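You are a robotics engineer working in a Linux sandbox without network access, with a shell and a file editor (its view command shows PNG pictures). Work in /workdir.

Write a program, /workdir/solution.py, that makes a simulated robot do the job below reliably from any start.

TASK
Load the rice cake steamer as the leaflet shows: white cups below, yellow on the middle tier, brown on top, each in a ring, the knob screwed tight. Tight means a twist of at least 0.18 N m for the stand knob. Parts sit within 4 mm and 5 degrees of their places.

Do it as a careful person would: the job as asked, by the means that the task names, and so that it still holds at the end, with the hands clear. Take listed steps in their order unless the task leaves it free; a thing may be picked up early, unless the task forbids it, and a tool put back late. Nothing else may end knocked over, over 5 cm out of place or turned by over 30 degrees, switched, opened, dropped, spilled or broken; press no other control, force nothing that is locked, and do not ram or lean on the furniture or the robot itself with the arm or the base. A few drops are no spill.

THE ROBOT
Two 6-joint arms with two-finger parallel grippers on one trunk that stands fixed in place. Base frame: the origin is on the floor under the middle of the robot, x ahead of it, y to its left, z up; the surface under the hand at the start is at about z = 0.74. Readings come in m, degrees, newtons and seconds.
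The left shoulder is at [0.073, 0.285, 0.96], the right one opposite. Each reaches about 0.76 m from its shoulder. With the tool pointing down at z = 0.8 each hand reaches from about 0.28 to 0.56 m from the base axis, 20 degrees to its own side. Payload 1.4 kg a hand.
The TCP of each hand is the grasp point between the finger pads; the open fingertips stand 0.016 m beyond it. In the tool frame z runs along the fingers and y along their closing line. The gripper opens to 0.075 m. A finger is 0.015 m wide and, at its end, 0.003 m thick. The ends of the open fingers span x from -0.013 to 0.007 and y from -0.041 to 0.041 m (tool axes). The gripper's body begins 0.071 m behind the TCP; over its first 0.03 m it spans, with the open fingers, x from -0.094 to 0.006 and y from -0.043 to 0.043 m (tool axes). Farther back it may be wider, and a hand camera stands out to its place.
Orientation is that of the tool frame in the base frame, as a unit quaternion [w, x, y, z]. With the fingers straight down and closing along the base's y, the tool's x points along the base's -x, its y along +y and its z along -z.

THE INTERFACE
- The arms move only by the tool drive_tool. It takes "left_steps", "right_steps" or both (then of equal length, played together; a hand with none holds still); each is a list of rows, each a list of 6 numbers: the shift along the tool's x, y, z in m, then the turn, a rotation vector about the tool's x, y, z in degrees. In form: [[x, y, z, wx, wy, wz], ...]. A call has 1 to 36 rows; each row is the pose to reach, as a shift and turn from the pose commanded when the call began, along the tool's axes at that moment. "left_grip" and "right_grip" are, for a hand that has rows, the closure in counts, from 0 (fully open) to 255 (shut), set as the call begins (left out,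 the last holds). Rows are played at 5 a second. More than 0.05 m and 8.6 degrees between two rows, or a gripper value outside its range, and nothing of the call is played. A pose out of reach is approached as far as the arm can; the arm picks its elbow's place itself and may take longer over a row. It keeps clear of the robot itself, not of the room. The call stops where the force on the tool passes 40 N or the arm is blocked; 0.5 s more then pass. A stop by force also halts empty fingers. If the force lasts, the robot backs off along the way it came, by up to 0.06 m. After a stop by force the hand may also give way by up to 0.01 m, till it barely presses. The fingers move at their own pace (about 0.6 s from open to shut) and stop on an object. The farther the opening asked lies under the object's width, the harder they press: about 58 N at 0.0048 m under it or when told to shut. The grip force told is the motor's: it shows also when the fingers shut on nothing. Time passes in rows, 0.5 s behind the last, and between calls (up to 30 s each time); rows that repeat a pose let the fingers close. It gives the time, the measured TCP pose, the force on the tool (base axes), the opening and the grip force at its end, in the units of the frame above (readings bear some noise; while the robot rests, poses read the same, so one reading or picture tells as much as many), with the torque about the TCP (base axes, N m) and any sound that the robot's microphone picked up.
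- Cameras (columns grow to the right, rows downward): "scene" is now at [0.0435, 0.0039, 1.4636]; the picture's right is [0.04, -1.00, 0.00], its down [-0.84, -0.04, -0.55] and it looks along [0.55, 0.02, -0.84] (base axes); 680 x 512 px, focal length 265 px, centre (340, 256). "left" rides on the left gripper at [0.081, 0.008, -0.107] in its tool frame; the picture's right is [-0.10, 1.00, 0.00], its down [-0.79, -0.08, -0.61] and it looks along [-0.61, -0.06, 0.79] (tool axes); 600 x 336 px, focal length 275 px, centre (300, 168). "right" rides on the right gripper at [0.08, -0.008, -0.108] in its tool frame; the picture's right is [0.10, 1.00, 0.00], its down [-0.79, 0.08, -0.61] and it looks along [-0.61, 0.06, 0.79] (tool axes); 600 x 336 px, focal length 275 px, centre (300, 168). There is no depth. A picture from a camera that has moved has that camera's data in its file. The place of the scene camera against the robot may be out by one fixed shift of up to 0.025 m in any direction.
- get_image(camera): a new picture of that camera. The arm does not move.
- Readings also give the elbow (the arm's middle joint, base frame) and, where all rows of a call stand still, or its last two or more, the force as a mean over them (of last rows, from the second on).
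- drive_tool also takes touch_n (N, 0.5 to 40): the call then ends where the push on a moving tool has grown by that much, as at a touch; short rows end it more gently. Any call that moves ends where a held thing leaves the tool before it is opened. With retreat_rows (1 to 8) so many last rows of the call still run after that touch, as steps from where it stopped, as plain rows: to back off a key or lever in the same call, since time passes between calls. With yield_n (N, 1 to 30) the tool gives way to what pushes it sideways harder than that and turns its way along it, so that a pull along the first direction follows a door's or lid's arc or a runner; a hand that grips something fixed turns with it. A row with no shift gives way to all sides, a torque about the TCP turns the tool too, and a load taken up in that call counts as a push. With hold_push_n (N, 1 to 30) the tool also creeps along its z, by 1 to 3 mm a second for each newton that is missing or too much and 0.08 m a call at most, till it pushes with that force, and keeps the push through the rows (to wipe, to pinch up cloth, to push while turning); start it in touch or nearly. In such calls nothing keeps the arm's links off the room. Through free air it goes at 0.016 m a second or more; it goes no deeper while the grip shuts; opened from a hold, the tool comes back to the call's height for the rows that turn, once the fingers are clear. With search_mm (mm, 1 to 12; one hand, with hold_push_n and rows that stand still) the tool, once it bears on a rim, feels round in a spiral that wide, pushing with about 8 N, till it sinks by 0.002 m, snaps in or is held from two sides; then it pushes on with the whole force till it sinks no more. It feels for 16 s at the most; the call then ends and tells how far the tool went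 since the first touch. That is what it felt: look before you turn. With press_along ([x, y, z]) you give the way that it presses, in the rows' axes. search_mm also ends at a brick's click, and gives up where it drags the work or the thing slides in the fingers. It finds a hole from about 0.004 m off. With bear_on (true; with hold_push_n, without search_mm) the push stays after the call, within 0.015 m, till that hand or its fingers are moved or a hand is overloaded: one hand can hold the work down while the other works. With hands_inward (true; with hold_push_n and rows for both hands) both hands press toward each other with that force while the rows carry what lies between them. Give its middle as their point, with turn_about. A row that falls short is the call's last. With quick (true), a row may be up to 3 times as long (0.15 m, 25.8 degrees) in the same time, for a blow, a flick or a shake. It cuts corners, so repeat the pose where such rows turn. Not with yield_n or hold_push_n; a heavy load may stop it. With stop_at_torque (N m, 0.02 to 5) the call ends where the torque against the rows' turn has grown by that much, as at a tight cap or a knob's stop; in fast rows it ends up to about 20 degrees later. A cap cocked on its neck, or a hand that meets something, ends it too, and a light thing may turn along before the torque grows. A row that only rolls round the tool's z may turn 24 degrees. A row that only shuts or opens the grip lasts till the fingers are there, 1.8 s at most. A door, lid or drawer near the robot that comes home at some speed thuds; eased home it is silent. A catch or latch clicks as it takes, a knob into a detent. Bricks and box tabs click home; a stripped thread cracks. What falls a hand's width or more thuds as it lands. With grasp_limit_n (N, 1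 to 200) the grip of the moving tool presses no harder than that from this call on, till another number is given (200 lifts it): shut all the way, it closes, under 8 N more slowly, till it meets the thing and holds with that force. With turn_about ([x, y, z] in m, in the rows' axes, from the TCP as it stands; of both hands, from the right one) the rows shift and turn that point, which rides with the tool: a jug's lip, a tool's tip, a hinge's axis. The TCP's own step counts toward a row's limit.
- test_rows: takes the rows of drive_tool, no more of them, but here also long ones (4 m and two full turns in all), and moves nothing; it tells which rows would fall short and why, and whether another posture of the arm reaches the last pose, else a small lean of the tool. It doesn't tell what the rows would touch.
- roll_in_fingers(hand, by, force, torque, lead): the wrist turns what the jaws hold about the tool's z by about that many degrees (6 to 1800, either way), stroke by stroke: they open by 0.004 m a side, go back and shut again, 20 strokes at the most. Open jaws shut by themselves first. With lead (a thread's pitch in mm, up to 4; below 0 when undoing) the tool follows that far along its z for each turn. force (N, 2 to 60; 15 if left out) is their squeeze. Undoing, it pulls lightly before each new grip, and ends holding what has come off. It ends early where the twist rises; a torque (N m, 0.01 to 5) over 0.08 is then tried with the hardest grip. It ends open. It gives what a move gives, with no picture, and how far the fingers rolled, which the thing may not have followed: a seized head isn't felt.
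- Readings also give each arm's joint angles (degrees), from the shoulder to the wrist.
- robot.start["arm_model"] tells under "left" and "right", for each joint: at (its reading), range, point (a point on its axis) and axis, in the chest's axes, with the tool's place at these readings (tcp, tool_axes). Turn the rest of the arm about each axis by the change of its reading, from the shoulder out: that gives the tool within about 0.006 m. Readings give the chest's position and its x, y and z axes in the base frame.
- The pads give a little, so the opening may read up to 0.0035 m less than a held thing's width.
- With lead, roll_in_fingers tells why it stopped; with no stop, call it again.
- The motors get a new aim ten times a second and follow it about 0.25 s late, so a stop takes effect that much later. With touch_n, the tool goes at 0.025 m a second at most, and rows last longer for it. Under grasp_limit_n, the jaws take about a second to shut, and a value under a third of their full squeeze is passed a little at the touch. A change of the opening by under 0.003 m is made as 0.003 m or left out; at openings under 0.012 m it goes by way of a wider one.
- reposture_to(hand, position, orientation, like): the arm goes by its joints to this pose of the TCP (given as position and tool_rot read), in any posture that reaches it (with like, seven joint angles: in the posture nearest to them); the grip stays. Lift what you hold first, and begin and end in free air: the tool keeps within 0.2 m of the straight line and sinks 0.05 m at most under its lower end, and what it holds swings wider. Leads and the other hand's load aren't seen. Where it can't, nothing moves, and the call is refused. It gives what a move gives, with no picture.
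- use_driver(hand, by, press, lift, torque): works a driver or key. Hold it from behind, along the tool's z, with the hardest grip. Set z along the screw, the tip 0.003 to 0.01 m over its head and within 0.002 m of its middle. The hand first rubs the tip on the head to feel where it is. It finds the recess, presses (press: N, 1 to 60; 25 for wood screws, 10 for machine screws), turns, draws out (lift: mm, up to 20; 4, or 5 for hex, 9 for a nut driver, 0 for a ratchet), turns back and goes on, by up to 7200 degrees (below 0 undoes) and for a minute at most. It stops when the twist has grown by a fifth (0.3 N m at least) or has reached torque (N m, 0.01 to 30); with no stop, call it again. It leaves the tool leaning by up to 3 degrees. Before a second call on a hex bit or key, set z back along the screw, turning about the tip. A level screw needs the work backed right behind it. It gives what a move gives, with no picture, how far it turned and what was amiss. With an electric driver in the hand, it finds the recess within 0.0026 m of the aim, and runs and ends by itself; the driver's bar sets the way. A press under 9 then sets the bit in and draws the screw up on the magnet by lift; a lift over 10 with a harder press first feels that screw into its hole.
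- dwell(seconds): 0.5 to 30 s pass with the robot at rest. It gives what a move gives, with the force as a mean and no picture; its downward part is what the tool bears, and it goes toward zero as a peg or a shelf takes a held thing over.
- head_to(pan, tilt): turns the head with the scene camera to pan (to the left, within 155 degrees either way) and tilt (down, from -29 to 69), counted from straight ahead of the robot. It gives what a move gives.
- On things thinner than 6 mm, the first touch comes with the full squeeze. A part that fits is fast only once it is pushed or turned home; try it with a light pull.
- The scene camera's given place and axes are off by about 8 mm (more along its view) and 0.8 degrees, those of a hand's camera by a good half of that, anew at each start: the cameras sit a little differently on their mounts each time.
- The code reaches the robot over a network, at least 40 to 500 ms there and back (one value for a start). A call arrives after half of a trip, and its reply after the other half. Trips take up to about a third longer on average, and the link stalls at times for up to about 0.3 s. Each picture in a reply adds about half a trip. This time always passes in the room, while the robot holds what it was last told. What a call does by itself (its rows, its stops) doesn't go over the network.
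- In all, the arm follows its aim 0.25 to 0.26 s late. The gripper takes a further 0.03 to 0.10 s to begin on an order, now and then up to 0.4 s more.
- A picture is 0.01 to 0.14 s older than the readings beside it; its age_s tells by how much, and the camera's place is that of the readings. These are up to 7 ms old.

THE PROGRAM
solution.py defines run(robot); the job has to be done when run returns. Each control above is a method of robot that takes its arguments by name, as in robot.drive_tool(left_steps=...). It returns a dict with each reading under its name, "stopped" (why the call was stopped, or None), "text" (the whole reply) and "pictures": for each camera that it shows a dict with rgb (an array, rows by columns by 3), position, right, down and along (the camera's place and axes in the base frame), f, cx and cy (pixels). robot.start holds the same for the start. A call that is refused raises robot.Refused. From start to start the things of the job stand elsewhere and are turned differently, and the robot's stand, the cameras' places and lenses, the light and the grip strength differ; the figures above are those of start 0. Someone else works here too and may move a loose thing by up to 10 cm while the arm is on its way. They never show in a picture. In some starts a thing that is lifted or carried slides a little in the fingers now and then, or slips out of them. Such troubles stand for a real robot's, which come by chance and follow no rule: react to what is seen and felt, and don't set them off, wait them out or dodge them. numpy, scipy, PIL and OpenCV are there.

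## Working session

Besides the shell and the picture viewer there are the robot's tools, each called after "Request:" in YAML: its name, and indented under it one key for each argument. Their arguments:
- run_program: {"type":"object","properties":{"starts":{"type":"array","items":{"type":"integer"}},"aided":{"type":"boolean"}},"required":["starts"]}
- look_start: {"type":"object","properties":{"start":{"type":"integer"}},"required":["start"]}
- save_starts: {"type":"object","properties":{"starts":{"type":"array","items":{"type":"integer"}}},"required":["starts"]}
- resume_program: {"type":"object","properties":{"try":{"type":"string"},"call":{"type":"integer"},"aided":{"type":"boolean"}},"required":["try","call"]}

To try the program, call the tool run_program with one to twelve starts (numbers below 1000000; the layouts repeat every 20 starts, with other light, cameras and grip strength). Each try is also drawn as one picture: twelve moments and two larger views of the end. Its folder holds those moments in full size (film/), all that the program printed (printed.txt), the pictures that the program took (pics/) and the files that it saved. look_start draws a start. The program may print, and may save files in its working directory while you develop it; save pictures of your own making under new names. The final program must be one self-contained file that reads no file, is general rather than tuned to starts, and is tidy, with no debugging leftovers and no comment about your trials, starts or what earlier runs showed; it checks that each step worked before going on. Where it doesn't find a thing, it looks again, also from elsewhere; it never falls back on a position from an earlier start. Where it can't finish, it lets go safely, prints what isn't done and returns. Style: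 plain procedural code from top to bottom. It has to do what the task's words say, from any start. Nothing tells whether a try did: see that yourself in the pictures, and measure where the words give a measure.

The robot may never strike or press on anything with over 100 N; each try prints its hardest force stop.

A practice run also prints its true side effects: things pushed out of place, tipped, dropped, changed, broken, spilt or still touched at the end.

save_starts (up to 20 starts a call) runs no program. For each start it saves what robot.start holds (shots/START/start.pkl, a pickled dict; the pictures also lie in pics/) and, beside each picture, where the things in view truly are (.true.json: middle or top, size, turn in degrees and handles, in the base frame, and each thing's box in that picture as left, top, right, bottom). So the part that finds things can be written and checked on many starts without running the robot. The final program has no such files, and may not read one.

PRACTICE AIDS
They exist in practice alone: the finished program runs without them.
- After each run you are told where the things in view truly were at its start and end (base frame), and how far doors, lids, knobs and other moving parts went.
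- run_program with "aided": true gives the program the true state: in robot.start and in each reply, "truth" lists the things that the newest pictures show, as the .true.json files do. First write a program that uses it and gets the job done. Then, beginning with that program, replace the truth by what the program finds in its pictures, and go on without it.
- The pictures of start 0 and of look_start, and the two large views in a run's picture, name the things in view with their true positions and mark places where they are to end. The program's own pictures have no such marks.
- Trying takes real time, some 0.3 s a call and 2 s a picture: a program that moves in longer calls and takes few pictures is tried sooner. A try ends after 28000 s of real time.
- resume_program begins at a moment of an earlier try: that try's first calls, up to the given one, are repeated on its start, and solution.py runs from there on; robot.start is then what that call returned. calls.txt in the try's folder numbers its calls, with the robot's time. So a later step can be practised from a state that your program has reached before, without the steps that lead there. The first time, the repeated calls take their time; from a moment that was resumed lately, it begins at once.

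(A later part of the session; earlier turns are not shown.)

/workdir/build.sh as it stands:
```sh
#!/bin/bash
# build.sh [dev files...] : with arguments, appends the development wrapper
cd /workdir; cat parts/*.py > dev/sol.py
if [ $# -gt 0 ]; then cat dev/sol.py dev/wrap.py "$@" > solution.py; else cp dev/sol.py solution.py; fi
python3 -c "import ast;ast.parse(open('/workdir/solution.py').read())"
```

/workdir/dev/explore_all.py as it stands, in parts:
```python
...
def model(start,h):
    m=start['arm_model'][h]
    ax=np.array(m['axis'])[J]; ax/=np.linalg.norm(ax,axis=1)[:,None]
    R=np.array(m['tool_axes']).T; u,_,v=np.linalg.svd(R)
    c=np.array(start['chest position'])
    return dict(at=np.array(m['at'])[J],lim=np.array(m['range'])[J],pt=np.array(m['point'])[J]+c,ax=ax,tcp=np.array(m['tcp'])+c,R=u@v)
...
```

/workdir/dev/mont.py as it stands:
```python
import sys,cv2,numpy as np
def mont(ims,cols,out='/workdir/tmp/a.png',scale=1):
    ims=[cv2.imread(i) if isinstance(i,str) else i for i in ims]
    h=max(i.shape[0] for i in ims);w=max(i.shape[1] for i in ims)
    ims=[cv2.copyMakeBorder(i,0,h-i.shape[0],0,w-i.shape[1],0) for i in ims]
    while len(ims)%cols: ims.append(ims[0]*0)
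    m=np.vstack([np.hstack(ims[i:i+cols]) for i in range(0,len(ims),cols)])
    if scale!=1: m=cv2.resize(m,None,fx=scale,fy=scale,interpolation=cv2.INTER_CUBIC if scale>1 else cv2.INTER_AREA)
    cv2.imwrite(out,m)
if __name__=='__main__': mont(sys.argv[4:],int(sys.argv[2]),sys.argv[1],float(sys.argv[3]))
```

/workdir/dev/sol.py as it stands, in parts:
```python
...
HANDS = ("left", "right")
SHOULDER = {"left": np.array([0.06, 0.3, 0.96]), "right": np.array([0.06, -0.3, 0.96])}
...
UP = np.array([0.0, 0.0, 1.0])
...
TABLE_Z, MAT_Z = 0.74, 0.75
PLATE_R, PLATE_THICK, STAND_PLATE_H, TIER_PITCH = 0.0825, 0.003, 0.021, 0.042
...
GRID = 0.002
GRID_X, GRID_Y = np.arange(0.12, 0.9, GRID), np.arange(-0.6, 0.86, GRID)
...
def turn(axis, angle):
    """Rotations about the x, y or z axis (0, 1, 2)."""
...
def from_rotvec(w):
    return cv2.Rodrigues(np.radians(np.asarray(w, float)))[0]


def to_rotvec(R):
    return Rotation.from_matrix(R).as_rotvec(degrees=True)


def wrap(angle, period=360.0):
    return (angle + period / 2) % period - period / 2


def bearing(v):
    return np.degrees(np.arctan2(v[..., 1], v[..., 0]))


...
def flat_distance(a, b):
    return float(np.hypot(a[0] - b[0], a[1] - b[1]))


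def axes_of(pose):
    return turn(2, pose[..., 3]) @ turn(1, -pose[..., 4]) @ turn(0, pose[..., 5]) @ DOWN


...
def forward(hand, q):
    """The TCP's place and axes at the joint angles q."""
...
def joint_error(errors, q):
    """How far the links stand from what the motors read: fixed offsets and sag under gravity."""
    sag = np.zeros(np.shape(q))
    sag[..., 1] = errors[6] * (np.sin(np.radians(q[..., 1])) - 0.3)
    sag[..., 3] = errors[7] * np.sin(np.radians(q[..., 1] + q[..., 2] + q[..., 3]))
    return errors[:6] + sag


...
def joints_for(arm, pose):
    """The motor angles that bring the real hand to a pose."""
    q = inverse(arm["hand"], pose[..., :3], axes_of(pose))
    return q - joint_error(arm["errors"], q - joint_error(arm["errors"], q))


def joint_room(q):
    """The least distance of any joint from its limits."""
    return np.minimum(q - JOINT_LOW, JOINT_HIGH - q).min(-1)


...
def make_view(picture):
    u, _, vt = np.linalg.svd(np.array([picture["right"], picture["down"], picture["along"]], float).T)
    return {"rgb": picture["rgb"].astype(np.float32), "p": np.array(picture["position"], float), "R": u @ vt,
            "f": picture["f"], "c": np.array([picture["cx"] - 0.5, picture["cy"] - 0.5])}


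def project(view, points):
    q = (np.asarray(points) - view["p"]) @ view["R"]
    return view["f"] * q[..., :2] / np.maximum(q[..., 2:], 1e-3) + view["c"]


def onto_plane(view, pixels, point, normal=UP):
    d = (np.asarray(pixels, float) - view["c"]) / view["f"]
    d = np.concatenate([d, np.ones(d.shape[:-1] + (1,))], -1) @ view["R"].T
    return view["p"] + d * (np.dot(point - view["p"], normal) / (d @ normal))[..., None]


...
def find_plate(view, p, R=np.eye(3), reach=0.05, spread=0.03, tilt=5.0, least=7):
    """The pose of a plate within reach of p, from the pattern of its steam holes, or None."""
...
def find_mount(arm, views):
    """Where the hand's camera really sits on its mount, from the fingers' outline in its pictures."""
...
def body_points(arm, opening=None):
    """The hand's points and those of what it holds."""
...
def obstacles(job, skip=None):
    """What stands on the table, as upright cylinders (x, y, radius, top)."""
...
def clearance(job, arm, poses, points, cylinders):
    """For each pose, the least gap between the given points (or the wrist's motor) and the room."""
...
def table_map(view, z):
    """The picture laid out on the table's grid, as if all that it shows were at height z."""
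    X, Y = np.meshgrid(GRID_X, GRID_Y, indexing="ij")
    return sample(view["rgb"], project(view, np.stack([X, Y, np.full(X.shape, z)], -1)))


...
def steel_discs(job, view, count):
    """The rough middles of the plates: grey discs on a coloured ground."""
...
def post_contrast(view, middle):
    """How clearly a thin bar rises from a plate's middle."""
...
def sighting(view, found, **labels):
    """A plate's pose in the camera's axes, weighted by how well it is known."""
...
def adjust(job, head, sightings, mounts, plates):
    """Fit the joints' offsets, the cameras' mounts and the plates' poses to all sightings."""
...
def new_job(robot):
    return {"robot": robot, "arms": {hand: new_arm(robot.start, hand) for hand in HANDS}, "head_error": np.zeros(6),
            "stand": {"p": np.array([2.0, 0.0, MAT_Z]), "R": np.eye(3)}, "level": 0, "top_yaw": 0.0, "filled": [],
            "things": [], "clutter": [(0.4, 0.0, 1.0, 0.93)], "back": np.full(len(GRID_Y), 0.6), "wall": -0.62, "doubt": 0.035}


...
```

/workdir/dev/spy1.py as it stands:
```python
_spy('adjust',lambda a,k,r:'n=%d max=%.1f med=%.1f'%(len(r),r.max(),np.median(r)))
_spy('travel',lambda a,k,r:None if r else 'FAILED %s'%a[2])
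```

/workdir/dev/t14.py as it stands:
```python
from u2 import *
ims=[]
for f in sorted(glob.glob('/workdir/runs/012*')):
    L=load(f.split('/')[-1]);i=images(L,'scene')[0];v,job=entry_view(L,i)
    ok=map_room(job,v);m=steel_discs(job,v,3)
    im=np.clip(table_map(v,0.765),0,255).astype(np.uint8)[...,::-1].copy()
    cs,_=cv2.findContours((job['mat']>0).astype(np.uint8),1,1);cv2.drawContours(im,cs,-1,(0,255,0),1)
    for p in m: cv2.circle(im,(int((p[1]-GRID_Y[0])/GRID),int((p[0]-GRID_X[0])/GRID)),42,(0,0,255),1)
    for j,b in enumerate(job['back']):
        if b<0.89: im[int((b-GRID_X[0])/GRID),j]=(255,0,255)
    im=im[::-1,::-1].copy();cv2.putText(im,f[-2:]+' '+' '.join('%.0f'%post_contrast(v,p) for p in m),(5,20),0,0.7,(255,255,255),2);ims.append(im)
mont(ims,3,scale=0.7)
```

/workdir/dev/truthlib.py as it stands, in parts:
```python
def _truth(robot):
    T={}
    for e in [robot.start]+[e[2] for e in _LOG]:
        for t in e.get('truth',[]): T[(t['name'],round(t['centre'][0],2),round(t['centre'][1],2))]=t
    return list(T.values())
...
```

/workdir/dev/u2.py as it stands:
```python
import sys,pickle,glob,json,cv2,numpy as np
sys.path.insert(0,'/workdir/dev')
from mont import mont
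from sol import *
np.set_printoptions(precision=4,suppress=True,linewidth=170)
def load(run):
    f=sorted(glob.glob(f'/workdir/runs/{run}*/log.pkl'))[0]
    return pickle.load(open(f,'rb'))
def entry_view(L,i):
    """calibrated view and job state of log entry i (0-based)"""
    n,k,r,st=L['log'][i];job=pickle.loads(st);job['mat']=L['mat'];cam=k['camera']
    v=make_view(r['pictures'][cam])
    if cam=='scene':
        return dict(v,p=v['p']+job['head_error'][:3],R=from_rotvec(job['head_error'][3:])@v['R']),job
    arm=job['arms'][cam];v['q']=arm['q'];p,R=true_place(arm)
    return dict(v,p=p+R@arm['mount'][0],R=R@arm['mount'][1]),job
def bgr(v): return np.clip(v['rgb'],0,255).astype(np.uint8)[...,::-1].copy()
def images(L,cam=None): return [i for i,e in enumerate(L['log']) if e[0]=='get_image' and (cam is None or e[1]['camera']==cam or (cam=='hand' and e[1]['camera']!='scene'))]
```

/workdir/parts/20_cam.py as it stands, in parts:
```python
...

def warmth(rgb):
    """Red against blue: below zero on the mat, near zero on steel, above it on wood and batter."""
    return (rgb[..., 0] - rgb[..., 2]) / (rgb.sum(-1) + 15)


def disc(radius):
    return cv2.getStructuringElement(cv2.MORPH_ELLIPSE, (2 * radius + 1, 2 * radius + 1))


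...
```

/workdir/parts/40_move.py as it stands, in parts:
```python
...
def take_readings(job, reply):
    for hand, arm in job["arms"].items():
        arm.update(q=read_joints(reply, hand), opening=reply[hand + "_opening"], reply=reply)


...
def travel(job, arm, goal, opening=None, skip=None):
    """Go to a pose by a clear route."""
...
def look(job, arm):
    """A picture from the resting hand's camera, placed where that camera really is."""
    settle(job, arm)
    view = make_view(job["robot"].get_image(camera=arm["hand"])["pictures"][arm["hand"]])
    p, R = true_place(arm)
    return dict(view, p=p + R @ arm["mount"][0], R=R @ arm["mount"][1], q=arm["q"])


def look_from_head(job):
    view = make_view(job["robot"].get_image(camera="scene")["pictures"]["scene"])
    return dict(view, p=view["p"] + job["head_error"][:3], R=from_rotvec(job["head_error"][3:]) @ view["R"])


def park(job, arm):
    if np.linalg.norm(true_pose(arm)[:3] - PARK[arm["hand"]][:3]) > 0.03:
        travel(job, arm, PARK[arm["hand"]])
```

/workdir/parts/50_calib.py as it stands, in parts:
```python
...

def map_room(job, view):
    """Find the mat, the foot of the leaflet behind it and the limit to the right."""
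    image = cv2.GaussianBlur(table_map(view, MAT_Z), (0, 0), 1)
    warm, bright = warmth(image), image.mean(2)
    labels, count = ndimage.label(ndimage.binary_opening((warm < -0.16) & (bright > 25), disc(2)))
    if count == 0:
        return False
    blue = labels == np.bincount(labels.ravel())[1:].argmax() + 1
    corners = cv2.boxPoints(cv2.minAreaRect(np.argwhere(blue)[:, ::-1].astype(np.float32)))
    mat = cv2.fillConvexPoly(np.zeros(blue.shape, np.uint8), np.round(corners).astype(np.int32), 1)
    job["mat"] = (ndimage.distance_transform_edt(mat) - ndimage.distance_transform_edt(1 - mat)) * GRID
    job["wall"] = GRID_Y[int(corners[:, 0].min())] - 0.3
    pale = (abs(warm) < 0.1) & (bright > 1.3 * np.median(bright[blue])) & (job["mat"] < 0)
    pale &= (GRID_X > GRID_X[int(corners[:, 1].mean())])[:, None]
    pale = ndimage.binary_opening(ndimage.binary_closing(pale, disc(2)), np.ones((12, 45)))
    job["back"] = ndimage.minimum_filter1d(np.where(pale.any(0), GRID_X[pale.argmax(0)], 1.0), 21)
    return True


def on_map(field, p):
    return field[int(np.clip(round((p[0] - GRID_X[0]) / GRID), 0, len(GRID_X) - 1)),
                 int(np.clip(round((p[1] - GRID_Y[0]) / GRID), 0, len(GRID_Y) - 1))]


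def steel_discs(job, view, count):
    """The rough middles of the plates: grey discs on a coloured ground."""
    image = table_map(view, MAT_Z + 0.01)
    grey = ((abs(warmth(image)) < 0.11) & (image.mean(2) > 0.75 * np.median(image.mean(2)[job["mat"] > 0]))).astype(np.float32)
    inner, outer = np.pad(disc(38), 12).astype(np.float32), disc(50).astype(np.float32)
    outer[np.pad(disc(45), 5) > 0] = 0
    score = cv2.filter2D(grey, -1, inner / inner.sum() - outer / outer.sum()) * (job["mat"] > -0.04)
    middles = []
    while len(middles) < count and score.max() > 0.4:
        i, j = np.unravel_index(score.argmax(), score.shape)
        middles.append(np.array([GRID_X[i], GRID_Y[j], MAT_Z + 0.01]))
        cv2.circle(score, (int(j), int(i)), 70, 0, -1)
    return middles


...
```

View /workdir/tmp/a.png

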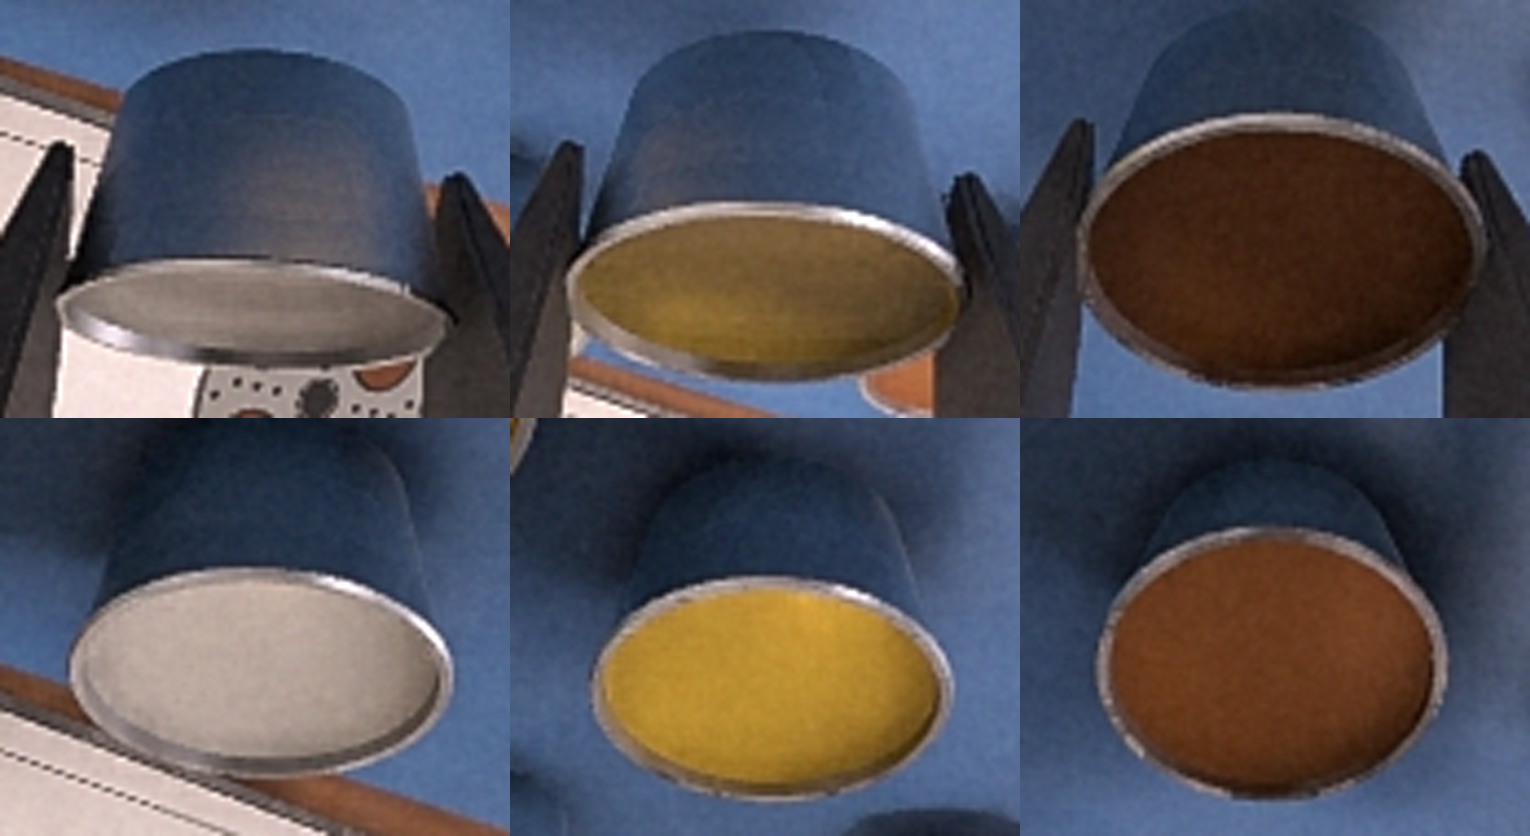

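```bash
cd /workdir/dev; cat > t16.py <<'E'
from u2 import *
def truths(L):
    T={}
    for e in [L['start']]+[e[2] for e in L['log']]:
        for t in e.get('truth',[]): T[(t['name'],round(t['centre'][0],2),round(t['centre'][1],2))]=t
    return list(T.values())
if __name__=='__main__':
  for f in sorted(glob.glob('/workdir/runs/012*')):
    L=load(f.split('/')[-1]);i=images(L,'scene')[0];v,job=entry_view(L,i)
    im=cv2.GaussianBlur(table_map(v,0.765),(0,0),1)+6;u=np.log(im[...,0]/im[...,2]);g=np.log(im[...,1]/np.sqrt(im[...,0]*im[...,2]))
    reg=u[50:270,100:560];um,uw=np.percentile(reg,12),np.percentile(reg,80)
    o=[]
    for t in truths(L):
        if 'steamer' in t['name']:
            a,b=int((t['centre'][0]-0.12)/GRID),int((t['centre'][1]+0.6)/GRID);o.append((np.median(u[a-20:a+20,b-20:b+20])-um)/(uw-um))
    print(f[-2:],'%.2f %.2f'%(um,uw),np.round(o,2),np.histogram((reg-um)/(uw-um),np.arange(-0.3,1.31,0.1))[0]//1000)
E
python3 t16.py
```

```text
22 -0.59 0.67 [0.52 0.53 0.51] [ 0  0 12 23  3  1  1  3 25  1  0  1  6 17  1  0]
23 -0.67 0.42 [0.64 0.64 0.62] [ 0  0 12 33  2  1  1  1  3 21  1  1  1  4  7  6]
25 -0.63 0.57 [0.55 0.54 0.53] [ 0  0 12 28  3  1  1  2 19  2  1  2  4 12  5  0]
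26 -0.67 0.48 [0.57 0.56 0.55] [ 0  0 12 27  2  0  1  1 25  3  0  1  4  7 10  0]
28 -0.59 0.56 [0.55 0.56 0.55] [ 0  0 12 30  4  2  2  2 17  5  1  1  1  5 11  0]
30 -0.62 0.63 [0.53 0.54 0.53] [ 0  0 12 30  3  2  1  2 16  1  1  3  6 16  2  0]
32 -0.49 0.79 [0.51 0.48 0.46] [ 0  0 12 24  2  2  3 10  6  1  1  5 10 17  0  0]
33 -0.56 0.74 [0.51 0.54 0.5 ] [ 0  0 12 31  1  1  1  7 16  2  0  1  4 15  2  0]
34 -0.48 0.82 [0.51 0.53 0.5 ] [ 0  0 12 30  2  1  2  5 12  1  1  3  8 16  1  0]
35 -0.53 0.48 [0.67 0.67 0.65] [ 0  0 12 29  3  1  1  1  2 15 11  1  1  1  3  6]
36 -0.73 0.31 [0.64 0.65 0.64] [ 0  0 12 29  3  2  1  1  2 16  8  1  1  2  6  7]
39 -0.58 0.63 [0.53 0.52 0.51] [ 0  0 12 28  2  1  1  7 15  1  1  3  5 15  2  0]
```

```bash
cd /workdir; python3 - <<'E'
s=open('parts/20_cam.py').read()
old=s[s.index('def warmth'):s.index('def disc(')]
s=s.replace(old,'''def warmth(rgb):
    """Red against blue: below zero on the mat, near zero on steel, above it on wood and batter."""
    return np.log((rgb[..., 0] + 6) / (rgb[..., 2] + 6))


''')
open('parts/20_cam.py','w').write(s)
s=open('parts/50_calib.py').read()
old=s[s.index('def map_room'):s.index('def on_map')]
new='''def map_room(job, view):
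    """Find the mat, the foot of the leaflet behind it and the limit to the right."""
    image = cv2.GaussianBlur(table_map(view, MAT_Z), (0, 0), 1)
    lit = image.mean(2) > 20
    job["cast"] = np.median(warmth(image)[lit & (warmth(image) < np.percentile(warmth(image)[lit], 3) + 0.2)]) + 0.66
    warm = warmth(image) - job["cast"]
    rows, columns = np.nonzero(ndimage.binary_opening((warm < -0.42) & lit, disc(4)))
    if len(rows) < 5000:
        return False
    blue = GRID_X[rows] + 1j * GRID_Y[columns]
    boxes = [(w, np.percentile((blue / w).real, [0.4, 99.6]), np.percentile((blue / w).imag, [0.2, 99.8]))
             for w in np.exp(1j * np.radians(np.arange(-15, 15.1, 0.5)))]
    w, (near, far), (right, left) = min(boxes, key=lambda box: np.ptp(box[1]) * np.ptp(box[2]))
    grid = (GRID_X[:, None] + 1j * GRID_Y) / w
    job["mat"] = np.minimum.reduce([grid.real - near, far - grid.real, grid.imag - right, left - grid.imag])
    job["wall"] = (w * (near + 1j * right)).imag - 0.3
    pale = (abs(warm) < 0.35) & lit & (grid.real > far + 0.02) & (grid.imag > right) & (grid.imag < left)
    pale = ndimage.binary_opening(ndimage.binary_closing(pale, disc(2)), np.ones((8, 35)))
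    job["back"] = ndimage.minimum_filter1d(np.where(pale.any(0), GRID_X[pale.argmax(0)], 1.0), 41)
    return True


'''
s=s.replace(old,new)
s=s.replace('''((abs(warmth(image)) < 0.11) &''','''((abs(warmth(image) - job["cast"]) < 0.3) &''')
open('parts/50_calib.py','w').write(s)
E
./build.sh dev/spy1.py dev/truthlib.py dev/e4.py; cd dev; sed -i 's/scale=0.7/scale=0.5/' t14.py; python3 t14.py
```

```text
(no output)
```

View /workdir/tmp/a.png

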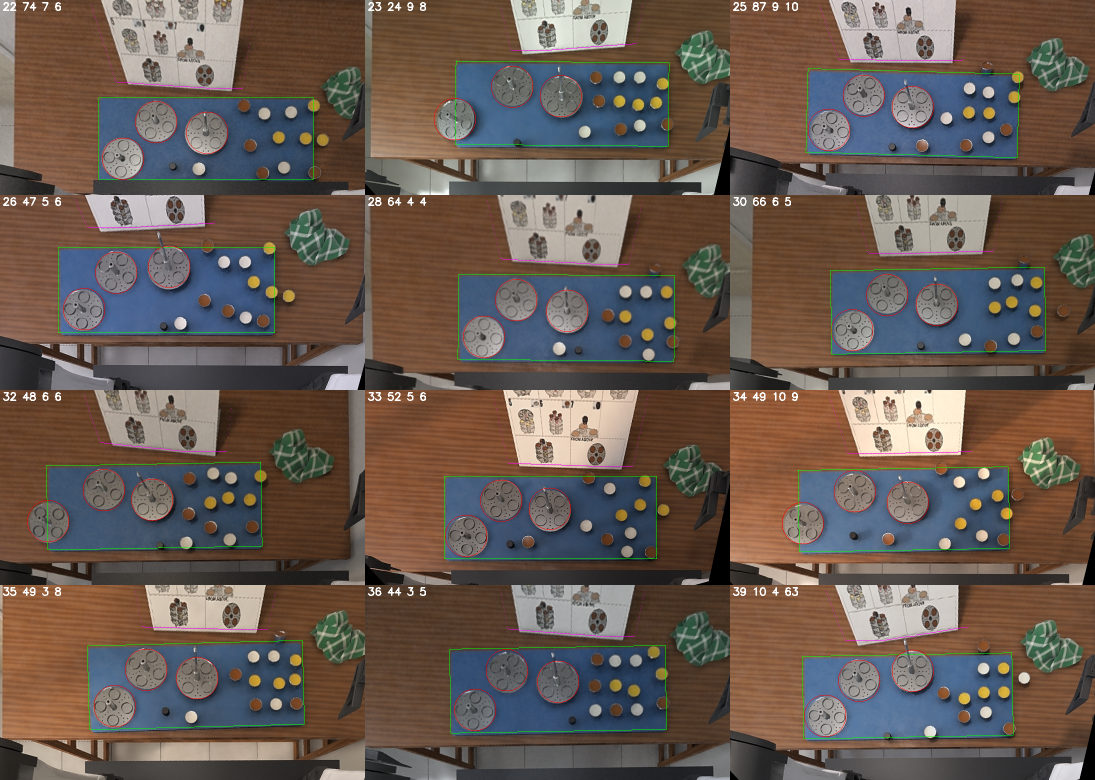

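Request:
run_program:
  starts: [35]
  aided: true

```text
start 35: the program ran to its end; ended at 192 s after 92 calls; force stops 0; side effects: none; picture: runs/013_start35/film.png
truly, at the start (base frame, m): steamer stand middle [0.507, 0.059, 0.829], turned -88.0 degrees; white batter cup middle [0.402, -0.249, 0.764], turned 92.0 degrees; white batter cup middle [0.35, 0.083, 0.764], turned 174.0 degrees; white batter cup middle [0.589, -0.163, 0.764], turned 92.0 degrees; white batter cup middle [0.592, -0.243, 0.764], turned 92.0 degrees; steamer tier middle [0.556, 0.261, 0.771], turned -68.0 degrees; yellow batter cup middle [0.577, -0.33, 0.764], turned -144.0 degrees; yellow batter cup middle [0.499, -0.326, 0.764], turned 92.0 degrees; yellow batter cup middle [0.494, -0.166, 0.764], turned 92.0 degrees; yellow batter cup middle [0.484, -0.263, 0.764], turned -93.0 degrees; steamer tier middle [0.402, 0.391, 0.771], turned -48.0 degrees; brown batter cup middle [0.404, -0.329, 0.764], turned 92.0 degrees; brown batter cup middle [0.518, -0.092, 0.764], turned 23.0 degrees; brown batter cup middle [0.679, -0.272, 0.76], turned 123.0 degrees; brown batter cup middle [0.399, -0.169, 0.764], turned 92.0 degrees; stand knob middle [0.378, 0.183, 0.762], turned 1.0 degrees
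truly, at the end (base frame, m): steamer stand middle [0.507, 0.059, 0.829], turned -88.0 degrees; white batter cup middle [0.401, -0.249, 0.764], turned 92.0 degrees; white batter cup middle [0.351, 0.075, 0.764], turned 173.0 degrees; white batter cup middle [0.589, -0.163, 0.764], turned 92.0 degrees; white batter cup middle [0.557, -0.262, 0.764], turned 155.0 degrees; steamer tier middle [0.555, 0.261, 0.771], turned -68.0 degrees; yellow batter cup middle [0.562, -0.335, 0.764], turned -104.0 degrees; yellow batter cup middle [0.498, -0.326, 0.764], turned 92.0 degrees; yellow batter cup middle [0.385, 0.018, 0.764], turned 2.0 degrees; yellow batter cup middle [0.467, -0.25, 0.764], turned -69.0 degrees; steamer tier middle [0.401, 0.391, 0.771], turned -48.0 degrees; brown batter cup middle [0.404, -0.324, 0.764], turned 93.0 degrees; brown batter cup middle [0.517, -0.091, 0.764], turned 23.0 degrees; brown batter cup middle [0.679, -0.272, 0.76], turned 123.0 degrees; brown batter cup middle [0.399, -0.169, 0.764], turned 92.0 degrees; stand knob middle [0.378, 0.183, 0.762], turned 1.0 degrees
  [41] adjust n=23 max=4.2 med=1.5 (1.8s)
calibrated True
gauge rot 4.26 shift (3+23.1j) resid [0.2 0.3 0.5]
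```

```bash
cd /workdir/dev; cat > t10.py <<'E'
from u2 import *
from t16 import truths
import sol,time
def gather(run):
    L=load(run);T=[t for t in truths({'start':L['start'],'log':L['log'][:42]}) if 'steamer' in t['name']]
    im=images(L);head,job=entry_view(L,im[0]);map_room(job,head)
    middles=steel_discs(job,head,3);middles.sort(key=lambda m:-post_contrast(head,m))
    plates=[];S=[];TP=[]
    for index,middle in enumerate(middles):
        p=onto_plane(head,project(head,middle),UP*(MAT_Z+(PLATE_THICK if index else STAND_PLATE_H)))
        plates.append({"kind":"tier","p":p,"R":np.eye(3)});seen=find_plate(head,p,reach=0.02)
        if seen: S.append(sighting(head,seen,plate=index));plates[-1]['R']=seen['R']
        t=min(T,key=lambda t:flat_distance(t['centre'],p));TP.append((np.r_[t['centre'][:2],0.753 if index else 0.771],t['yaw'],t.get('tilt',0)))
    V={h:[make_view(L['start']['pictures'][h])] for h in HANDS}
    for i in images(L,'hand'):
        v,j=entry_view(L,i);h=L['log'][i][1]['camera']
        if j['arms'][h]['errors'].any(): break
        V[h].append(v)
        for n,pl in enumerate(plates):
            seen=find_plate(v,pl['p'],reach=0.08,least=9)
            if seen: S.append(sighting(v,seen,plate=n,hand=h,q=v['q']))
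    M={h:find_mount(job['arms'][h],V[h])[0] for h in HANDS}
    return job,head,S,M,plates,TP
def arm_fit(job,S,M,TP,h,extra=None,ne=0):
    place,axes=job['arms'][h]['told_mount']
    def f(x):
        rows=[]
        for s in S:
            if s.get('hand')!=h or TP[s['plate']][2]: continue
            q=s['q']+joint_error(x,s['q'])
            if extra: q=q+extra(x[14:],s['q'])
            p,R=forward(h,q);p,R=p+R@(place+x[8:11]),R@from_rotvec(x[11:14])@axes
            tp,yaw,_=TP[s['plate']];P=turn(2,yaw);P=P@turn(2,90*np.round(bearing((P.T@R@s['R'])[:,0])/90))
            rows.append(np.r_[(p+R@s['p']-tp)*1000,to_rotvec(P@s['R'].T@R.T)*3])
        return np.r_[np.concatenate(rows),(x[8:11]-M[h][:3])/0.001,x[11:14]/0.5,x[:8]/5,x[14:]/5]
    r=least_squares(f,np.r_[np.zeros(8),M[h],np.zeros(ne)],x_scale=[1]*8+[0.003]*3+[1]*(3+ne))
    return r.x,r.fun[:-14-ne].reshape(-1,6)
if __name__=='__main__':
    job,head,S,M,plates,TP=gather(sys.argv[1])
    for h in HANDS:
        x,r=arm_fit(job,S,M,TP,h);print(h,x[:8].round(2),(x[8:11]*1000).round(1),x[11:].round(2),M[h]);print(np.c_[r,[s['q'] for s in S if s.get('hand')==h and not TP[s['plate']][2]]].round(1))
    for s in S:
        if 'hand' not in s: print('head',head['p']+head['R']@s['p']-TP[s['plate']][0],wrap(bearing((head['R']@s['R'])[:,0])-TP[s['plate']][1],90))
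    r=adjust(job,head,S,M,plates);print(r.round(1));print([a['errors'].round(2) for a in job['arms'].values()],job['head_error'],[p['p']-t[0] for p,t in zip(plates,TP)])
E
python3 t10.py 013
```

```text
left [ 1.38 -0.57  0.67 -0.72 -2.2   5.73  0.55  2.39] [ 3.   5.3 -5.7] [ 0.32 -0.08 -0.05] [ 0.0026  0.0052 -0.0052  0.5851 -0.1074 -0.3521]
[[  0.6  -2.5   0.2   1.    0.1   0.7 -17.3  34.3  75.3  58.  -16.2 -52.1]
 [ -0.3  -0.1   0.2  -0.5  -0.5   0.3 -27.   26.5  89.7  44.8   0.6   0.9]
 [ -0.9  -0.3   0.6  -0.6  -0.4   0.3 -27.   26.5  89.7  44.8   0.6   0.9]
 [  1.9  -0.8   0.3  -0.5  -0.8   0.2 -36.1  38.   69.4  60.7  16.4  53.5]
 [  1.1  -0.9   0.5  -0.4  -0.6   0.2 -36.1  38.   69.4  60.7  16.4  53.5]
 [  0.9   1.5  -0.    0.   -0.6  -0.4 -27.1  26.3  89.5  44.9   0.3   0.8]
 [ -0.8   1.5  -0.2  -0.   -0.6  -0.5 -27.1  26.3  89.5  44.9   0.3   0.8]
 [ -0.4   0.7  -0.8   0.2   0.4  -0.   -0.5  53.   53.2  68.7  -8.6 -61.4]
 [ -1.5  -1.4  -0.1  -0.1   1.5  -0.5  24.7  39.6  80.6  66.5  -7.8  51. ]]
right [  2.08  -6.37   9.29  -2.17  -0.16   1.12   1.12 -22.64] [ 2.6 -1.6  3.3] [0.55 0.41 0.05] [-0.0011 -0.0013  0.0035 -0.1243  0.2131  0.1716]
[[  2.    0.2   2.1   1.4  -1.6   0.8  45.4  56.6  36.6  69.5 -11.5 -34.5]
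 [  2.   -0.3  -0.2   1.5  -1.3   1.   45.4  56.6  36.6  69.5 -11.5 -34.5]
 [  2.1   0.8  -0.4   1.4  -1.    0.9  45.4  56.6  36.6  69.5 -11.5 -34.5]
 [ -0.2  -1.   -0.   -0.4  -0.4   0.3  39.9  47.6  55.7  57.7  -0.1  -0.8]
 [ -0.8  -1.1   0.4  -0.6  -0.2   0.3  39.9  47.6  55.7  57.7  -0.1  -0.8]
 [ -1.4  -1.7   1.2  -0.4   0.8   0.3  39.9  47.6  55.7  57.7  -0.1  -0.8]
 [  2.7   1.6   0.2   1.2  -1.6   0.1  34.2  52.6  43.3  66.4  11.2  33.6]
 [  1.7   2.2  -2.2   1.2  -1.3   0.4  34.2  52.6  43.3  66.4  11.2  33.6]
 [ -1.1   0.5   0.1  -0.2   0.2  -0.1  40.   47.6  55.9  57.5  -0.4  -0.7]
 [ -1.9   0.7   0.1  -0.2   0.4   0.1  40.   47.6  55.9  57.5  -0.4  -0.7]
 [ -2.8   0.2   0.3  -0.3   0.6   0.2  40.   47.6  55.9  57.5  -0.4  -0.7]]
head [0.0101 0.0108 0.0081] 0.5080606868587552
head [0.0059 0.0111 0.0133] 0.5943422333484136
head [0.0056 0.0105 0.0166] 0.6750946059482033
[1.  1.2 1.2 3.6 0.7 1.5 0.9 1.3 3.  2.2 1.3 1.2 2.2 3.  3.6 1.4 1.3 1.  1.7 1.5 3.9 4.2 3.5]
[array([ 4.58, -0.31,  0.4 , -0.33, -2.12,  6.25,  0.22,  0.45]), array([ 2.44,  1.42, -3.23, -4.5 ,  0.58,  4.72,  0.17,  0.19])] [-0.      0.0005 -0.0125 -1.3294 -0.7712  3.4741] [array([0.0163, 0.0248, 0.0002]), array([ 0.0013,  0.0279, -0.0004]), array([-0.0085,  0.0166,  0.0004])]
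```

```bash
cd /workdir; cat > dev/e6.py <<'E'
def dev_main(robot):
    job=new_job(robot)
    for arm in job["arms"].values(): park(job,arm)
    take_readings(job,robot.head_to(pan=15,tilt=58))
    head=look_from_head(job);map_room(job,head)
    T=[t for t in _truth(robot) if 'steamer' in t['name']];T.sort(key=lambda t:t['name'])
    plates=[dict(kind='tier',p=np.r_[t['centre'][:2],0.753 if i else 0.771],R=np.eye(3)) for i,t in enumerate(T)]
    job.update(stand=plates[0],things=plates[1:],doubt=0.04,clutter=[(*plates[0]["p"][:2],0.03,MAT_Z+0.17),(0.4,0.0,1.0,MAT_Z+0.05)])
    rng=np.random.default_rng(0)
    for h,arm in job['arms'].items():
        n=0
        while n<22:
            pl=plates[rng.integers(3) if h=='left' else 0]
            toward=bearing(pl['p']-SHOULDER[h]);ang=np.array([toward+rng.uniform(-110,110),rng.uniform(-30,45),rng.uniform(-20,20)])
            R=axes_of(np.r_[0,0,0,ang]);sight=np.array([rng.uniform(-0.55,-0.25),rng.uniform(-0.3,0.3),0.917]);sight/=np.linalg.norm(sight)
            pose=np.r_[pl['p']-R@sight*rng.uniform(0.17,0.36)-R@arm['mount'][0],ang]
            if joint_room(joints_for(arm,pose))<4 or np.hypot(*(pose[:2]-SHOULDER[h][:2]))<0.24 or (R@sight)[2]>-0.45: continue
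            if clearance(job,arm,pose[None],body_points(arm),obstacles(job))[0]<0.035: continue
            if travel(job,arm,pose): look(job,arm);n+=1
        park(job,arm)
E
./build.sh dev/truthlib.py dev/e6.py
```

```text
(no output)
```

Request:
run_program:
  starts: [35,22,28]
  aided: true

```text
start 35: the program ran to its end; ended at 289 s after 152 calls; force stops 0; side effects: none; picture: runs/014_start35/film.png
truly, at the start (base frame, m): steamer stand middle [0.507, 0.059, 0.829], turned -88.0 degrees; white batter cup middle [0.402, -0.249, 0.764], turned 92.0 degrees; white batter cup middle [0.35, 0.083, 0.764], turned 174.0 degrees; white batter cup middle [0.589, -0.163, 0.764], turned 92.0 degrees; white batter cup middle [0.592, -0.243, 0.764], turned 92.0 degrees; steamer tier middle [0.556, 0.261, 0.771], turned -68.0 degrees; yellow batter cup middle [0.577, -0.33, 0.764], turned -144.0 degrees; yellow batter cup middle [0.499, -0.326, 0.764], turned 92.0 degrees; yellow batter cup middle [0.494, -0.166, 0.764], turned 92.0 degrees; yellow batter cup middle [0.484, -0.263, 0.764], turned -93.0 degrees; steamer tier middle [0.402, 0.391, 0.771], turned -48.0 degrees; brown batter cup middle [0.404, -0.329, 0.764], turned 92.0 degrees; brown batter cup middle [0.518, -0.092, 0.764], turned 23.0 degrees; brown batter cup middle [0.679, -0.272, 0.76], turned 123.0 degrees; brown batter cup middle [0.399, -0.169, 0.764], turned 92.0 degrees; stand knob middle [0.378, 0.183, 0.762], turned 1.0 degrees
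truly, at the end (base frame, m): steamer stand middle [0.507, 0.059, 0.829], turned -88.0 degrees; white batter cup middle [0.402, -0.249, 0.764], turned 92.0 degrees; white batter cup middle [0.35, 0.083, 0.764], turned 174.0 degrees; white batter cup middle [0.589, -0.163, 0.764], turned 92.0 degrees; white batter cup middle [0.592, -0.243, 0.764], turned 92.0 degrees; steamer tier middle [0.556, 0.261, 0.771], turned -68.0 degrees; yellow batter cup middle [0.577, -0.33, 0.764], turned -144.0 degrees; yellow batter cup middle [0.499, -0.326, 0.764], turned 92.0 degrees; yellow batter cup middle [0.494, -0.166, 0.764], turned 92.0 degrees; yellow batter cup middle [0.484, -0.263, 0.764], turned -93.0 degrees; steamer tier middle [0.402, 0.391, 0.771], turned -48.0 degrees; brown batter cup middle [0.404, -0.329, 0.764], turned 92.0 degrees; brown batter cup middle [0.518, -0.092, 0.764], turned 23.0 degrees; brown batter cup middle [0.679, -0.272, 0.76], turned 123.0 degrees; brown batter cup middle [0.399, -0.169, 0.764], turned 92.0 degrees; stand knob middle [0.378, 0.183, 0.762], turned 1.0 degrees

start 22: the program ran to its end; ended at 297 s after 156 calls; force stops 0; side effects: none; picture: runs/014_start22/film.png
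truly, at the start (base frame, m): steamer stand middle [0.365, 0.053, 0.829], turned -90.0 degrees; white batter cup middle [0.232, -0.249, 0.764], turned -62.0 degrees; white batter cup middle [0.224, 0.08, 0.764], turned -98.0 degrees; white batter cup middle [0.44, -0.172, 0.764], turned 90.0 degrees; white batter cup middle [0.446, -0.275, 0.764], turned -169.0 degrees; steamer tier middle [0.42, 0.253, 0.771], turned -70.0 degrees; yellow batter cup middle [0.472, -0.363, 0.764], turned -91.0 degrees; yellow batter cup middle [0.345, -0.332, 0.764], turned 90.0 degrees; yellow batter cup middle [0.344, -0.404, 0.754], turned 22.0 degrees; yellow batter cup middle [0.348, -0.228, 0.764], turned 132.0 degrees; steamer tier middle [0.27, 0.388, 0.771], turned -50.0 degrees; brown batter cup middle [0.213, -0.367, 0.764], turned -13.0 degrees; brown batter cup middle [0.316, -0.118, 0.764], turned 178.0 degrees; brown batter cup middle [0.47, -0.093, 0.764], turned 175.0 degrees; brown batter cup middle [0.21, -0.167, 0.764], turned -144.0 degrees; stand knob middle [0.236, 0.182, 0.762], turned -102.0 degrees
truly, at the end (base frame, m): steamer stand middle [0.365, 0.053, 0.829], turned -90.0 degrees; white batter cup middle [0.232, -0.249, 0.764], turned -62.0 degrees; white batter cup middle [0.224, 0.08, 0.764], turned -98.0 degrees; white batter cup middle [0.44, -0.172, 0.764], turned 90.0 degrees; white batter cup middle [0.446, -0.275, 0.764], turned -169.0 degrees; steamer tier middle [0.42, 0.253, 0.771], turned -70.0 degrees; yellow batter cup middle [0.472, -0.363, 0.764], turned -91.0 degrees; yellow batter cup middle [0.345, -0.332, 0.764], turned 90.0 degrees; yellow batter cup middle [0.344, -0.404, 0.754], turned 22.0 degrees; yellow batter cup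 middle [0.348, -0.228, 0.764], turned 132.0 degrees; steamer tier middle [0.27, 0.388, 0.771], turned -50.0 degrees; brown batter cup middle [0.213, -0.367, 0.764], turned -13.0 degrees; brown batter cup middle [0.316, -0.118, 0.764], turned 178.0 degrees; brown batter cup middle [0.47, -0.093, 0.764], turned 175.0 degrees; brown batter cup middle [0.21, -0.167, 0.764], turned -144.0 degrees; stand knob middle [0.236, 0.182, 0.762], turned -102.0 degrees

start 28: the program ran to its end; ended at 257 s after 151 calls; force stops 0; side effects: none; picture: runs/014_start28/film.png
truly, at the start (base frame, m): steamer stand middle [0.415, 0.053, 0.829], turned -90.0 degrees; white batter cup middle [0.249, -0.264, 0.764], turned 155.0 degrees; white batter cup middle [0.269, 0.084, 0.764], turned -131.0 degrees; white batter cup middle [0.49, -0.172, 0.764], turned 90.0 degrees; white batter cup middle [0.49, -0.252, 0.764], turned 90.0 degrees; steamer tier middle [0.47, 0.253, 0.771], turned -70.0 degrees; yellow batter cup middle [0.49, -0.332, 0.764], turned 90.0 degrees; yellow batter cup middle [0.371, -0.347, 0.764], turned -22.0 degrees; yellow batter cup middle [0.395, -0.172, 0.764], turned 90.0 degrees; yellow batter cup middle [0.326, -0.259, 0.764], turned 87.0 degrees; steamer tier middle [0.32, 0.388, 0.771], turned -50.0 degrees; brown batter cup middle [0.299, -0.358, 0.764], turned -6.0 degrees; brown batter cup middle [0.398, -0.104, 0.764], turned -84.0 degrees; brown batter cup middle [0.58, -0.289, 0.759], turned -39.0 degrees; brown batter cup middle [0.3, -0.172, 0.764], turned 90.0 degrees; stand knob middle [0.267, 0.009, 0.762], turned 44.0 degrees
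truly, at the end (base frame, m): steamer stand middle [0.415, 0.053, 0.829], turned -90.0 degrees; white batter cup middle [0.249, -0.264, 0.764], turned 155.0 degrees; white batter cup middle [0.269, 0.084, 0.764], turned -131.0 degrees; white batter cup middle [0.49, -0.172, 0.764], turned 90.0 degrees; white batter cup middle [0.49, -0.252, 0.764], turned 90.0 degrees; steamer tier middle [0.47, 0.253, 0.771], turned -70.0 degrees; yellow batter cup middle [0.49, -0.332, 0.764], turned 90.0 degrees; yellow batter cup middle [0.371, -0.347, 0.764], turned -22.0 degrees; yellow batter cup middle [0.395, -0.172, 0.764], turned 90.0 degrees; yellow batter cup middle [0.326, -0.259, 0.764], turned 87.0 degrees; steamer tier middle [0.32, 0.388, 0.771], turned -50.0 degrees; brown batter cup middle [0.299, -0.358, 0.764], turned -6.0 degrees; brown batter cup middle [0.398, -0.104, 0.764], turned -84.0 degrees; brown batter cup middle [0.58, -0.289, 0.759], turned -39.0 degrees; brown batter cup middle [0.3, -0.172, 0.764], turned 90.0 degrees; stand knob middle [0.267, 0.009, 0.762], turned 44.0 degrees
```

```bash
cd /workdir/dev; cat > t17.py <<'E'
from u2 import *
from t16 import truths
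import os
def gather(run):
    c=f'/workdir/tmp/g_{run}.pkl'
    if os.path.exists(c): return pickle.load(open(c,'rb'))
    L=load(run);T=[t for t in truths(L) if 'steamer' in t['name']];T.sort(key=lambda t:t['name'])
    TP=[(np.r_[t['centre'][:2],0.753 if i else 0.771],t['yaw']) for i,t in enumerate(T)]
    S=[];V={h:[] for h in HANDS}
    for i in images(L,'hand'):
        v,job=entry_view(L,i);h=L['log'][i][1]['camera'];V[h].append(v)
        for n,(p,yaw) in enumerate(TP):
            seen=find_plate(v,p,reach=0.05,least=10)
            if seen: S.append(sighting(v,seen,plate=n,hand=h,q=v['q'],dq=job['arms'][h]['aim']-v['q'],told=make_view(L['log'][i][2]['pictures'][h])|{'rgb':0}))
    M={h:find_mount(job['arms'][h],V[h])[0] for h in HANDS}
    pickle.dump((job,S,M,TP),open(c,'wb'));return job,S,M,TP
def fit(job,S,M,TP,h,model,n):
    place,axes=job['arms'][h]['told_mount'];S=[s for s in S if s['hand']==h]
    def f(x,raw=False):
        rows=[]
        for s in S:
            p,R=model(h,x[6:6+n],s);p,R=p+R@(place+x[:3]/1000),R@from_rotvec(x[3:6])@axes
            tp,yaw=TP[s['plate']];d=x[6+n:].reshape(-1,3)[s['plate']];tp=tp+np.r_[d[:2],0]/1000;P=turn(2,yaw+d[2]);P=P@turn(2,90*np.round(bearing((P.T@R@s['R'])[:,0])/90))
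            rows.append(np.r_[(p+R@s['p']-tp)*1000,to_rotvec(P@s['R'].T@R.T)] if raw else s['weight']@np.r_[R.T@(tp-p)-s['p'],np.radians(to_rotvec(R.T@P@s['R'].T))])
        if raw: return np.array(rows)
        return np.r_[np.concatenate(rows),(x[:3]-M[h][:3]*1000)/1.0,x[3:6]/0.5,x[6:6+n]/8,x[6+n:]/0.3]
    r=least_squares(f,np.r_[M[h][:3]*1000,np.zeros(3+n+9)],loss='soft_l1',f_scale=2,max_nfev=15)
    return r.x,f(r.x,True),r.cost,S
def m0(h,x,s): return forward(h,s['q']+joint_error(x,s['q']))
def m_base(h,x,s):
    p,R=m0(h,x,s);B=from_rotvec([x[8],x[9],0]);return SHOULDER[h]+B@(p-SHOULDER[h])+x[10:13]/1000,B@R
def m_gain(h,x,s): return forward(h,s['q']+joint_error(x,s['q'])+x[8:14]*(s['q']-[0,40,70,50,0,0])/100)
def m_lash(h,x,s): return forward(h,s['q']+joint_error(x,s['q'])+x[8:14]*np.tanh(s['dq']/0.2))
def m_tool(h,x,s):
    p,R=m0(h,x,s);return p+R@x[8:11]/1000,R@from_rotvec([x[11],x[12],0])
if __name__=='__main__':
  for run in ('014_start35','014_start22','014_start28'):
    job,S,M,TP=gather(run)
    for h in HANDS:
        for m,n in ((m0,8),(m_base,13),(m_gain,14),(m_lash,14),(m_tool,13)):
            x,r,c,s=fit(job,S,M,TP,h,m,n);print(run[-2:],h[0],m.__name__,len(r),'%.0f'%c,np.sqrt((r**2).mean(0)).round(2),x[6:6+n].round(1))
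E
python3 t17.py
```

```text
35 l m0 35 143 [0.89 1.01 0.75 0.18 0.14 0.15] [ 1.5 -0.3  0.3 -0.4 -2.1  5.9  0.7  1.2]
35 l m_base 35 88 [0.61 0.97 0.6  0.14 0.15 0.15] [ 0.6 -0.2  0.1  0.  -2.2  6.1  0.6  0.7  0.2 -0.3  0.6  6.6 -4.4]
35 l m_gain 35 123 [0.71 0.92 0.65 0.19 0.11 0.14] [ 1.4 -0.5  0.3 -0.5 -2.1  5.9  1.2  1.6 -0.3 -1.3 -0.3  0.5 -0.8  0. ]
35 l m_lash 35 98 [0.78 0.48 0.54 0.18 0.14 0.07] [ 1.4 -0.1  0.1 -0.3 -2.1  6.1  0.6  1.  -0.2 -0.1 -0.  -0.  -0.1 -0. ]
35 l m_tool 35 142 [0.89 1.01 0.75 0.18 0.14 0.15] [ 1.5 -0.3  0.3 -0.4 -2.1  6.2  0.7  1.2 -0.4  0.1 -1.2  0.5 -0.1]
35 r m0 25 349 [2.25 2.35 1.09 0.35 0.54 0.16] [ 1.3 -2.8  3.5 -6.4  0.2  3.   1.7 -0.7]
35 r m_base 25 83 [1.09 1.16 0.35 0.1  0.09 0.14] [ -0.2  -0.3  -1.1  -5.4   0.5   2.8   0.8   1.2  -0.4  -0.2 -29.8   0.5  -3.8]
35 r m_gain 25 218 [1.57 1.75 1.28 0.32 0.29 0.23] [ 1.  -3.5  6.  -6.6  0.2  2.4 -2.5 -1.3  1.3  1.5 -4.9 -4.5 -2.5  0.5]
35 r m_lash 25 312 [2.02 1.86 1.02 0.35 0.51 0.15] [ 1.2 -2.6  3.3 -6.3  0.2  2.9  1.7 -1.1 -0.2 -0.1 -0.  -0.1 -0.1  0. ]
35 r m_tool 25 339 [2.17 2.33 1.13 0.38 0.58 0.16] [ 1.4 -2.6  3.5 -6.5  0.1  2.9  1.6 -0.9  3.8 -0.6 -8.1 -0.2 -0.1]
22 l m0 38 183 [0.85 0.72 0.98 0.41 0.29 0.18] [-1.8 -0.8  1.7 -2.4  3.7 -1.4  0.4  0.6]
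22 l m_base 38 76 [0.71 0.63 0.45 0.16 0.12 0.17] [-1.1  0.3  0.7 -1.8  3.6 -1.5  0.2  0.5 -0.1 -1.  -4.7 -3.6 -4.3]
22 l m_gain 38 176 [0.77 0.66 0.96 0.42 0.28 0.16] [-1.8 -1.7  2.  -2.8  3.7 -1.4  2.6  1.  -0.2 -3.9 -0.2  0.7 -0.  -0.1]
22 l m_lash 38 155 [0.6  0.47 1.03 0.43 0.3  0.09] [-1.8 -0.9  1.5 -2.2  3.6 -1.3  0.5  0.6 -0.2 -0.1 -0.  -0.  -0.1 -0.1]
22 l m_tool 38 178 [0.87 0.68 0.98 0.41 0.29 0.18] [-1.8 -0.8  1.7 -2.4  3.7 -1.5  0.4  0.5  0.2 -0.8 -4.2  0.1 -0.2]
22 r m0 25 142 [1.07 1.41 1.08 0.33 0.18 0.15] [-1.6  1.6 -1.2  4.   0.6  0.9 -0.6  0.8]
22 r m_base 25 57 [0.79 0.8  0.63 0.11 0.11 0.13] [-0.1 -0.7  0.4  4.   1.1 -0.1  0.5  0.7 -0.9 -0.2 17.9 -2.  -4.7]
22 r m_gain 25 121 [1.01 1.19 1.02 0.3  0.17 0.16] [-1.1  2.2 -1.7  3.5  0.7  0.8 -0.7  1.9 -1.3  0.9  1.1  2.1 -0.4 -0.1]
22 r m_lash 25 112 [0.78 1.16 0.84 0.33 0.19 0.1 ] [-1.7  1.9 -1.6  4.   0.6  0.7 -0.5  1.2 -0.2 -0.1 -0.  -0.  -0.1 -0.1]
22 r m_tool 25 138 [1.07 1.39 1.08 0.33 0.18 0.15] [-1.6  1.5 -1.3  4.   0.6  0.6 -0.6  0.9 -1.4 -1.5  2.8  0.3 -0.1]
28 l m0 40 107 [0.71 0.84 0.51 0.24 0.17 0.15] [-0.1 -0.6  1.1 -1.3  0.8  2.   0.6  0.9]
28 l m_base 40 79 [0.51 0.82 0.33 0.17 0.14 0.15] [-0.1 -0.2  0.5 -0.8  0.8  2.1  0.5  0.6  0.  -0.5 -1.5  0.1 -4.2]
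28 l m_gain 40 88 [0.47 0.77 0.54 0.25 0.19 0.12] [-0.1 -0.7  1.  -1.4  0.8  1.9  1.1  1.3 -0.3 -0.9  0.   0.8 -0.6  0.1]
28 l m_lash 40 73 [0.55 0.52 0.51 0.24 0.18 0.08] [-0.1 -0.5  1.  -1.3  0.8  2.   0.6  0.8 -0.2 -0.1 -0.  -0.  -0.1 -0. ]
28 l m_tool 40 104 [0.72 0.82 0.51 0.23 0.18 0.15] [-0.1 -0.6  1.1 -1.4  0.8  2.   0.5  0.8  0.2  0.  -3.2 -0.1  0.1]
28 r m0 40 145 [0.95 1.31 1.04 0.16 0.14 0.18] [-0.8  0.7 -0.6  1.8  0.8  1.   0.1  0.9]
28 r m_base 40 83 [0.96 1.26 0.53 0.09 0.13 0.14] [-0.3  0.   0.1  2.   1.3  0.7  0.4  0.6 -0.3 -0.7  7.1 -0.6 -4.6]
28 r m_gain 40 127 [0.96 1.26 0.91 0.13 0.14 0.18] [-0.5  1.7 -0.4  1.4  0.9  1.  -2.8  1.2 -0.7  3.8 -0.1  0.7 -0.5 -0.1]
28 r m_lash 40 93 [0.57 1.   0.96 0.16 0.16 0.14] [-0.8  0.9 -0.6  1.7  0.9  1.  -0.2  0.8 -0.2  0.1  0.1  0.1 -0.1 -0.1]
28 r m_tool 40 143 [0.96 1.31 1.04 0.16 0.14 0.18] [-0.8  0.7 -0.6  1.8  0.8  0.9  0.1  1.  -1.  -0.6  1.2  0.1  0.1]
```

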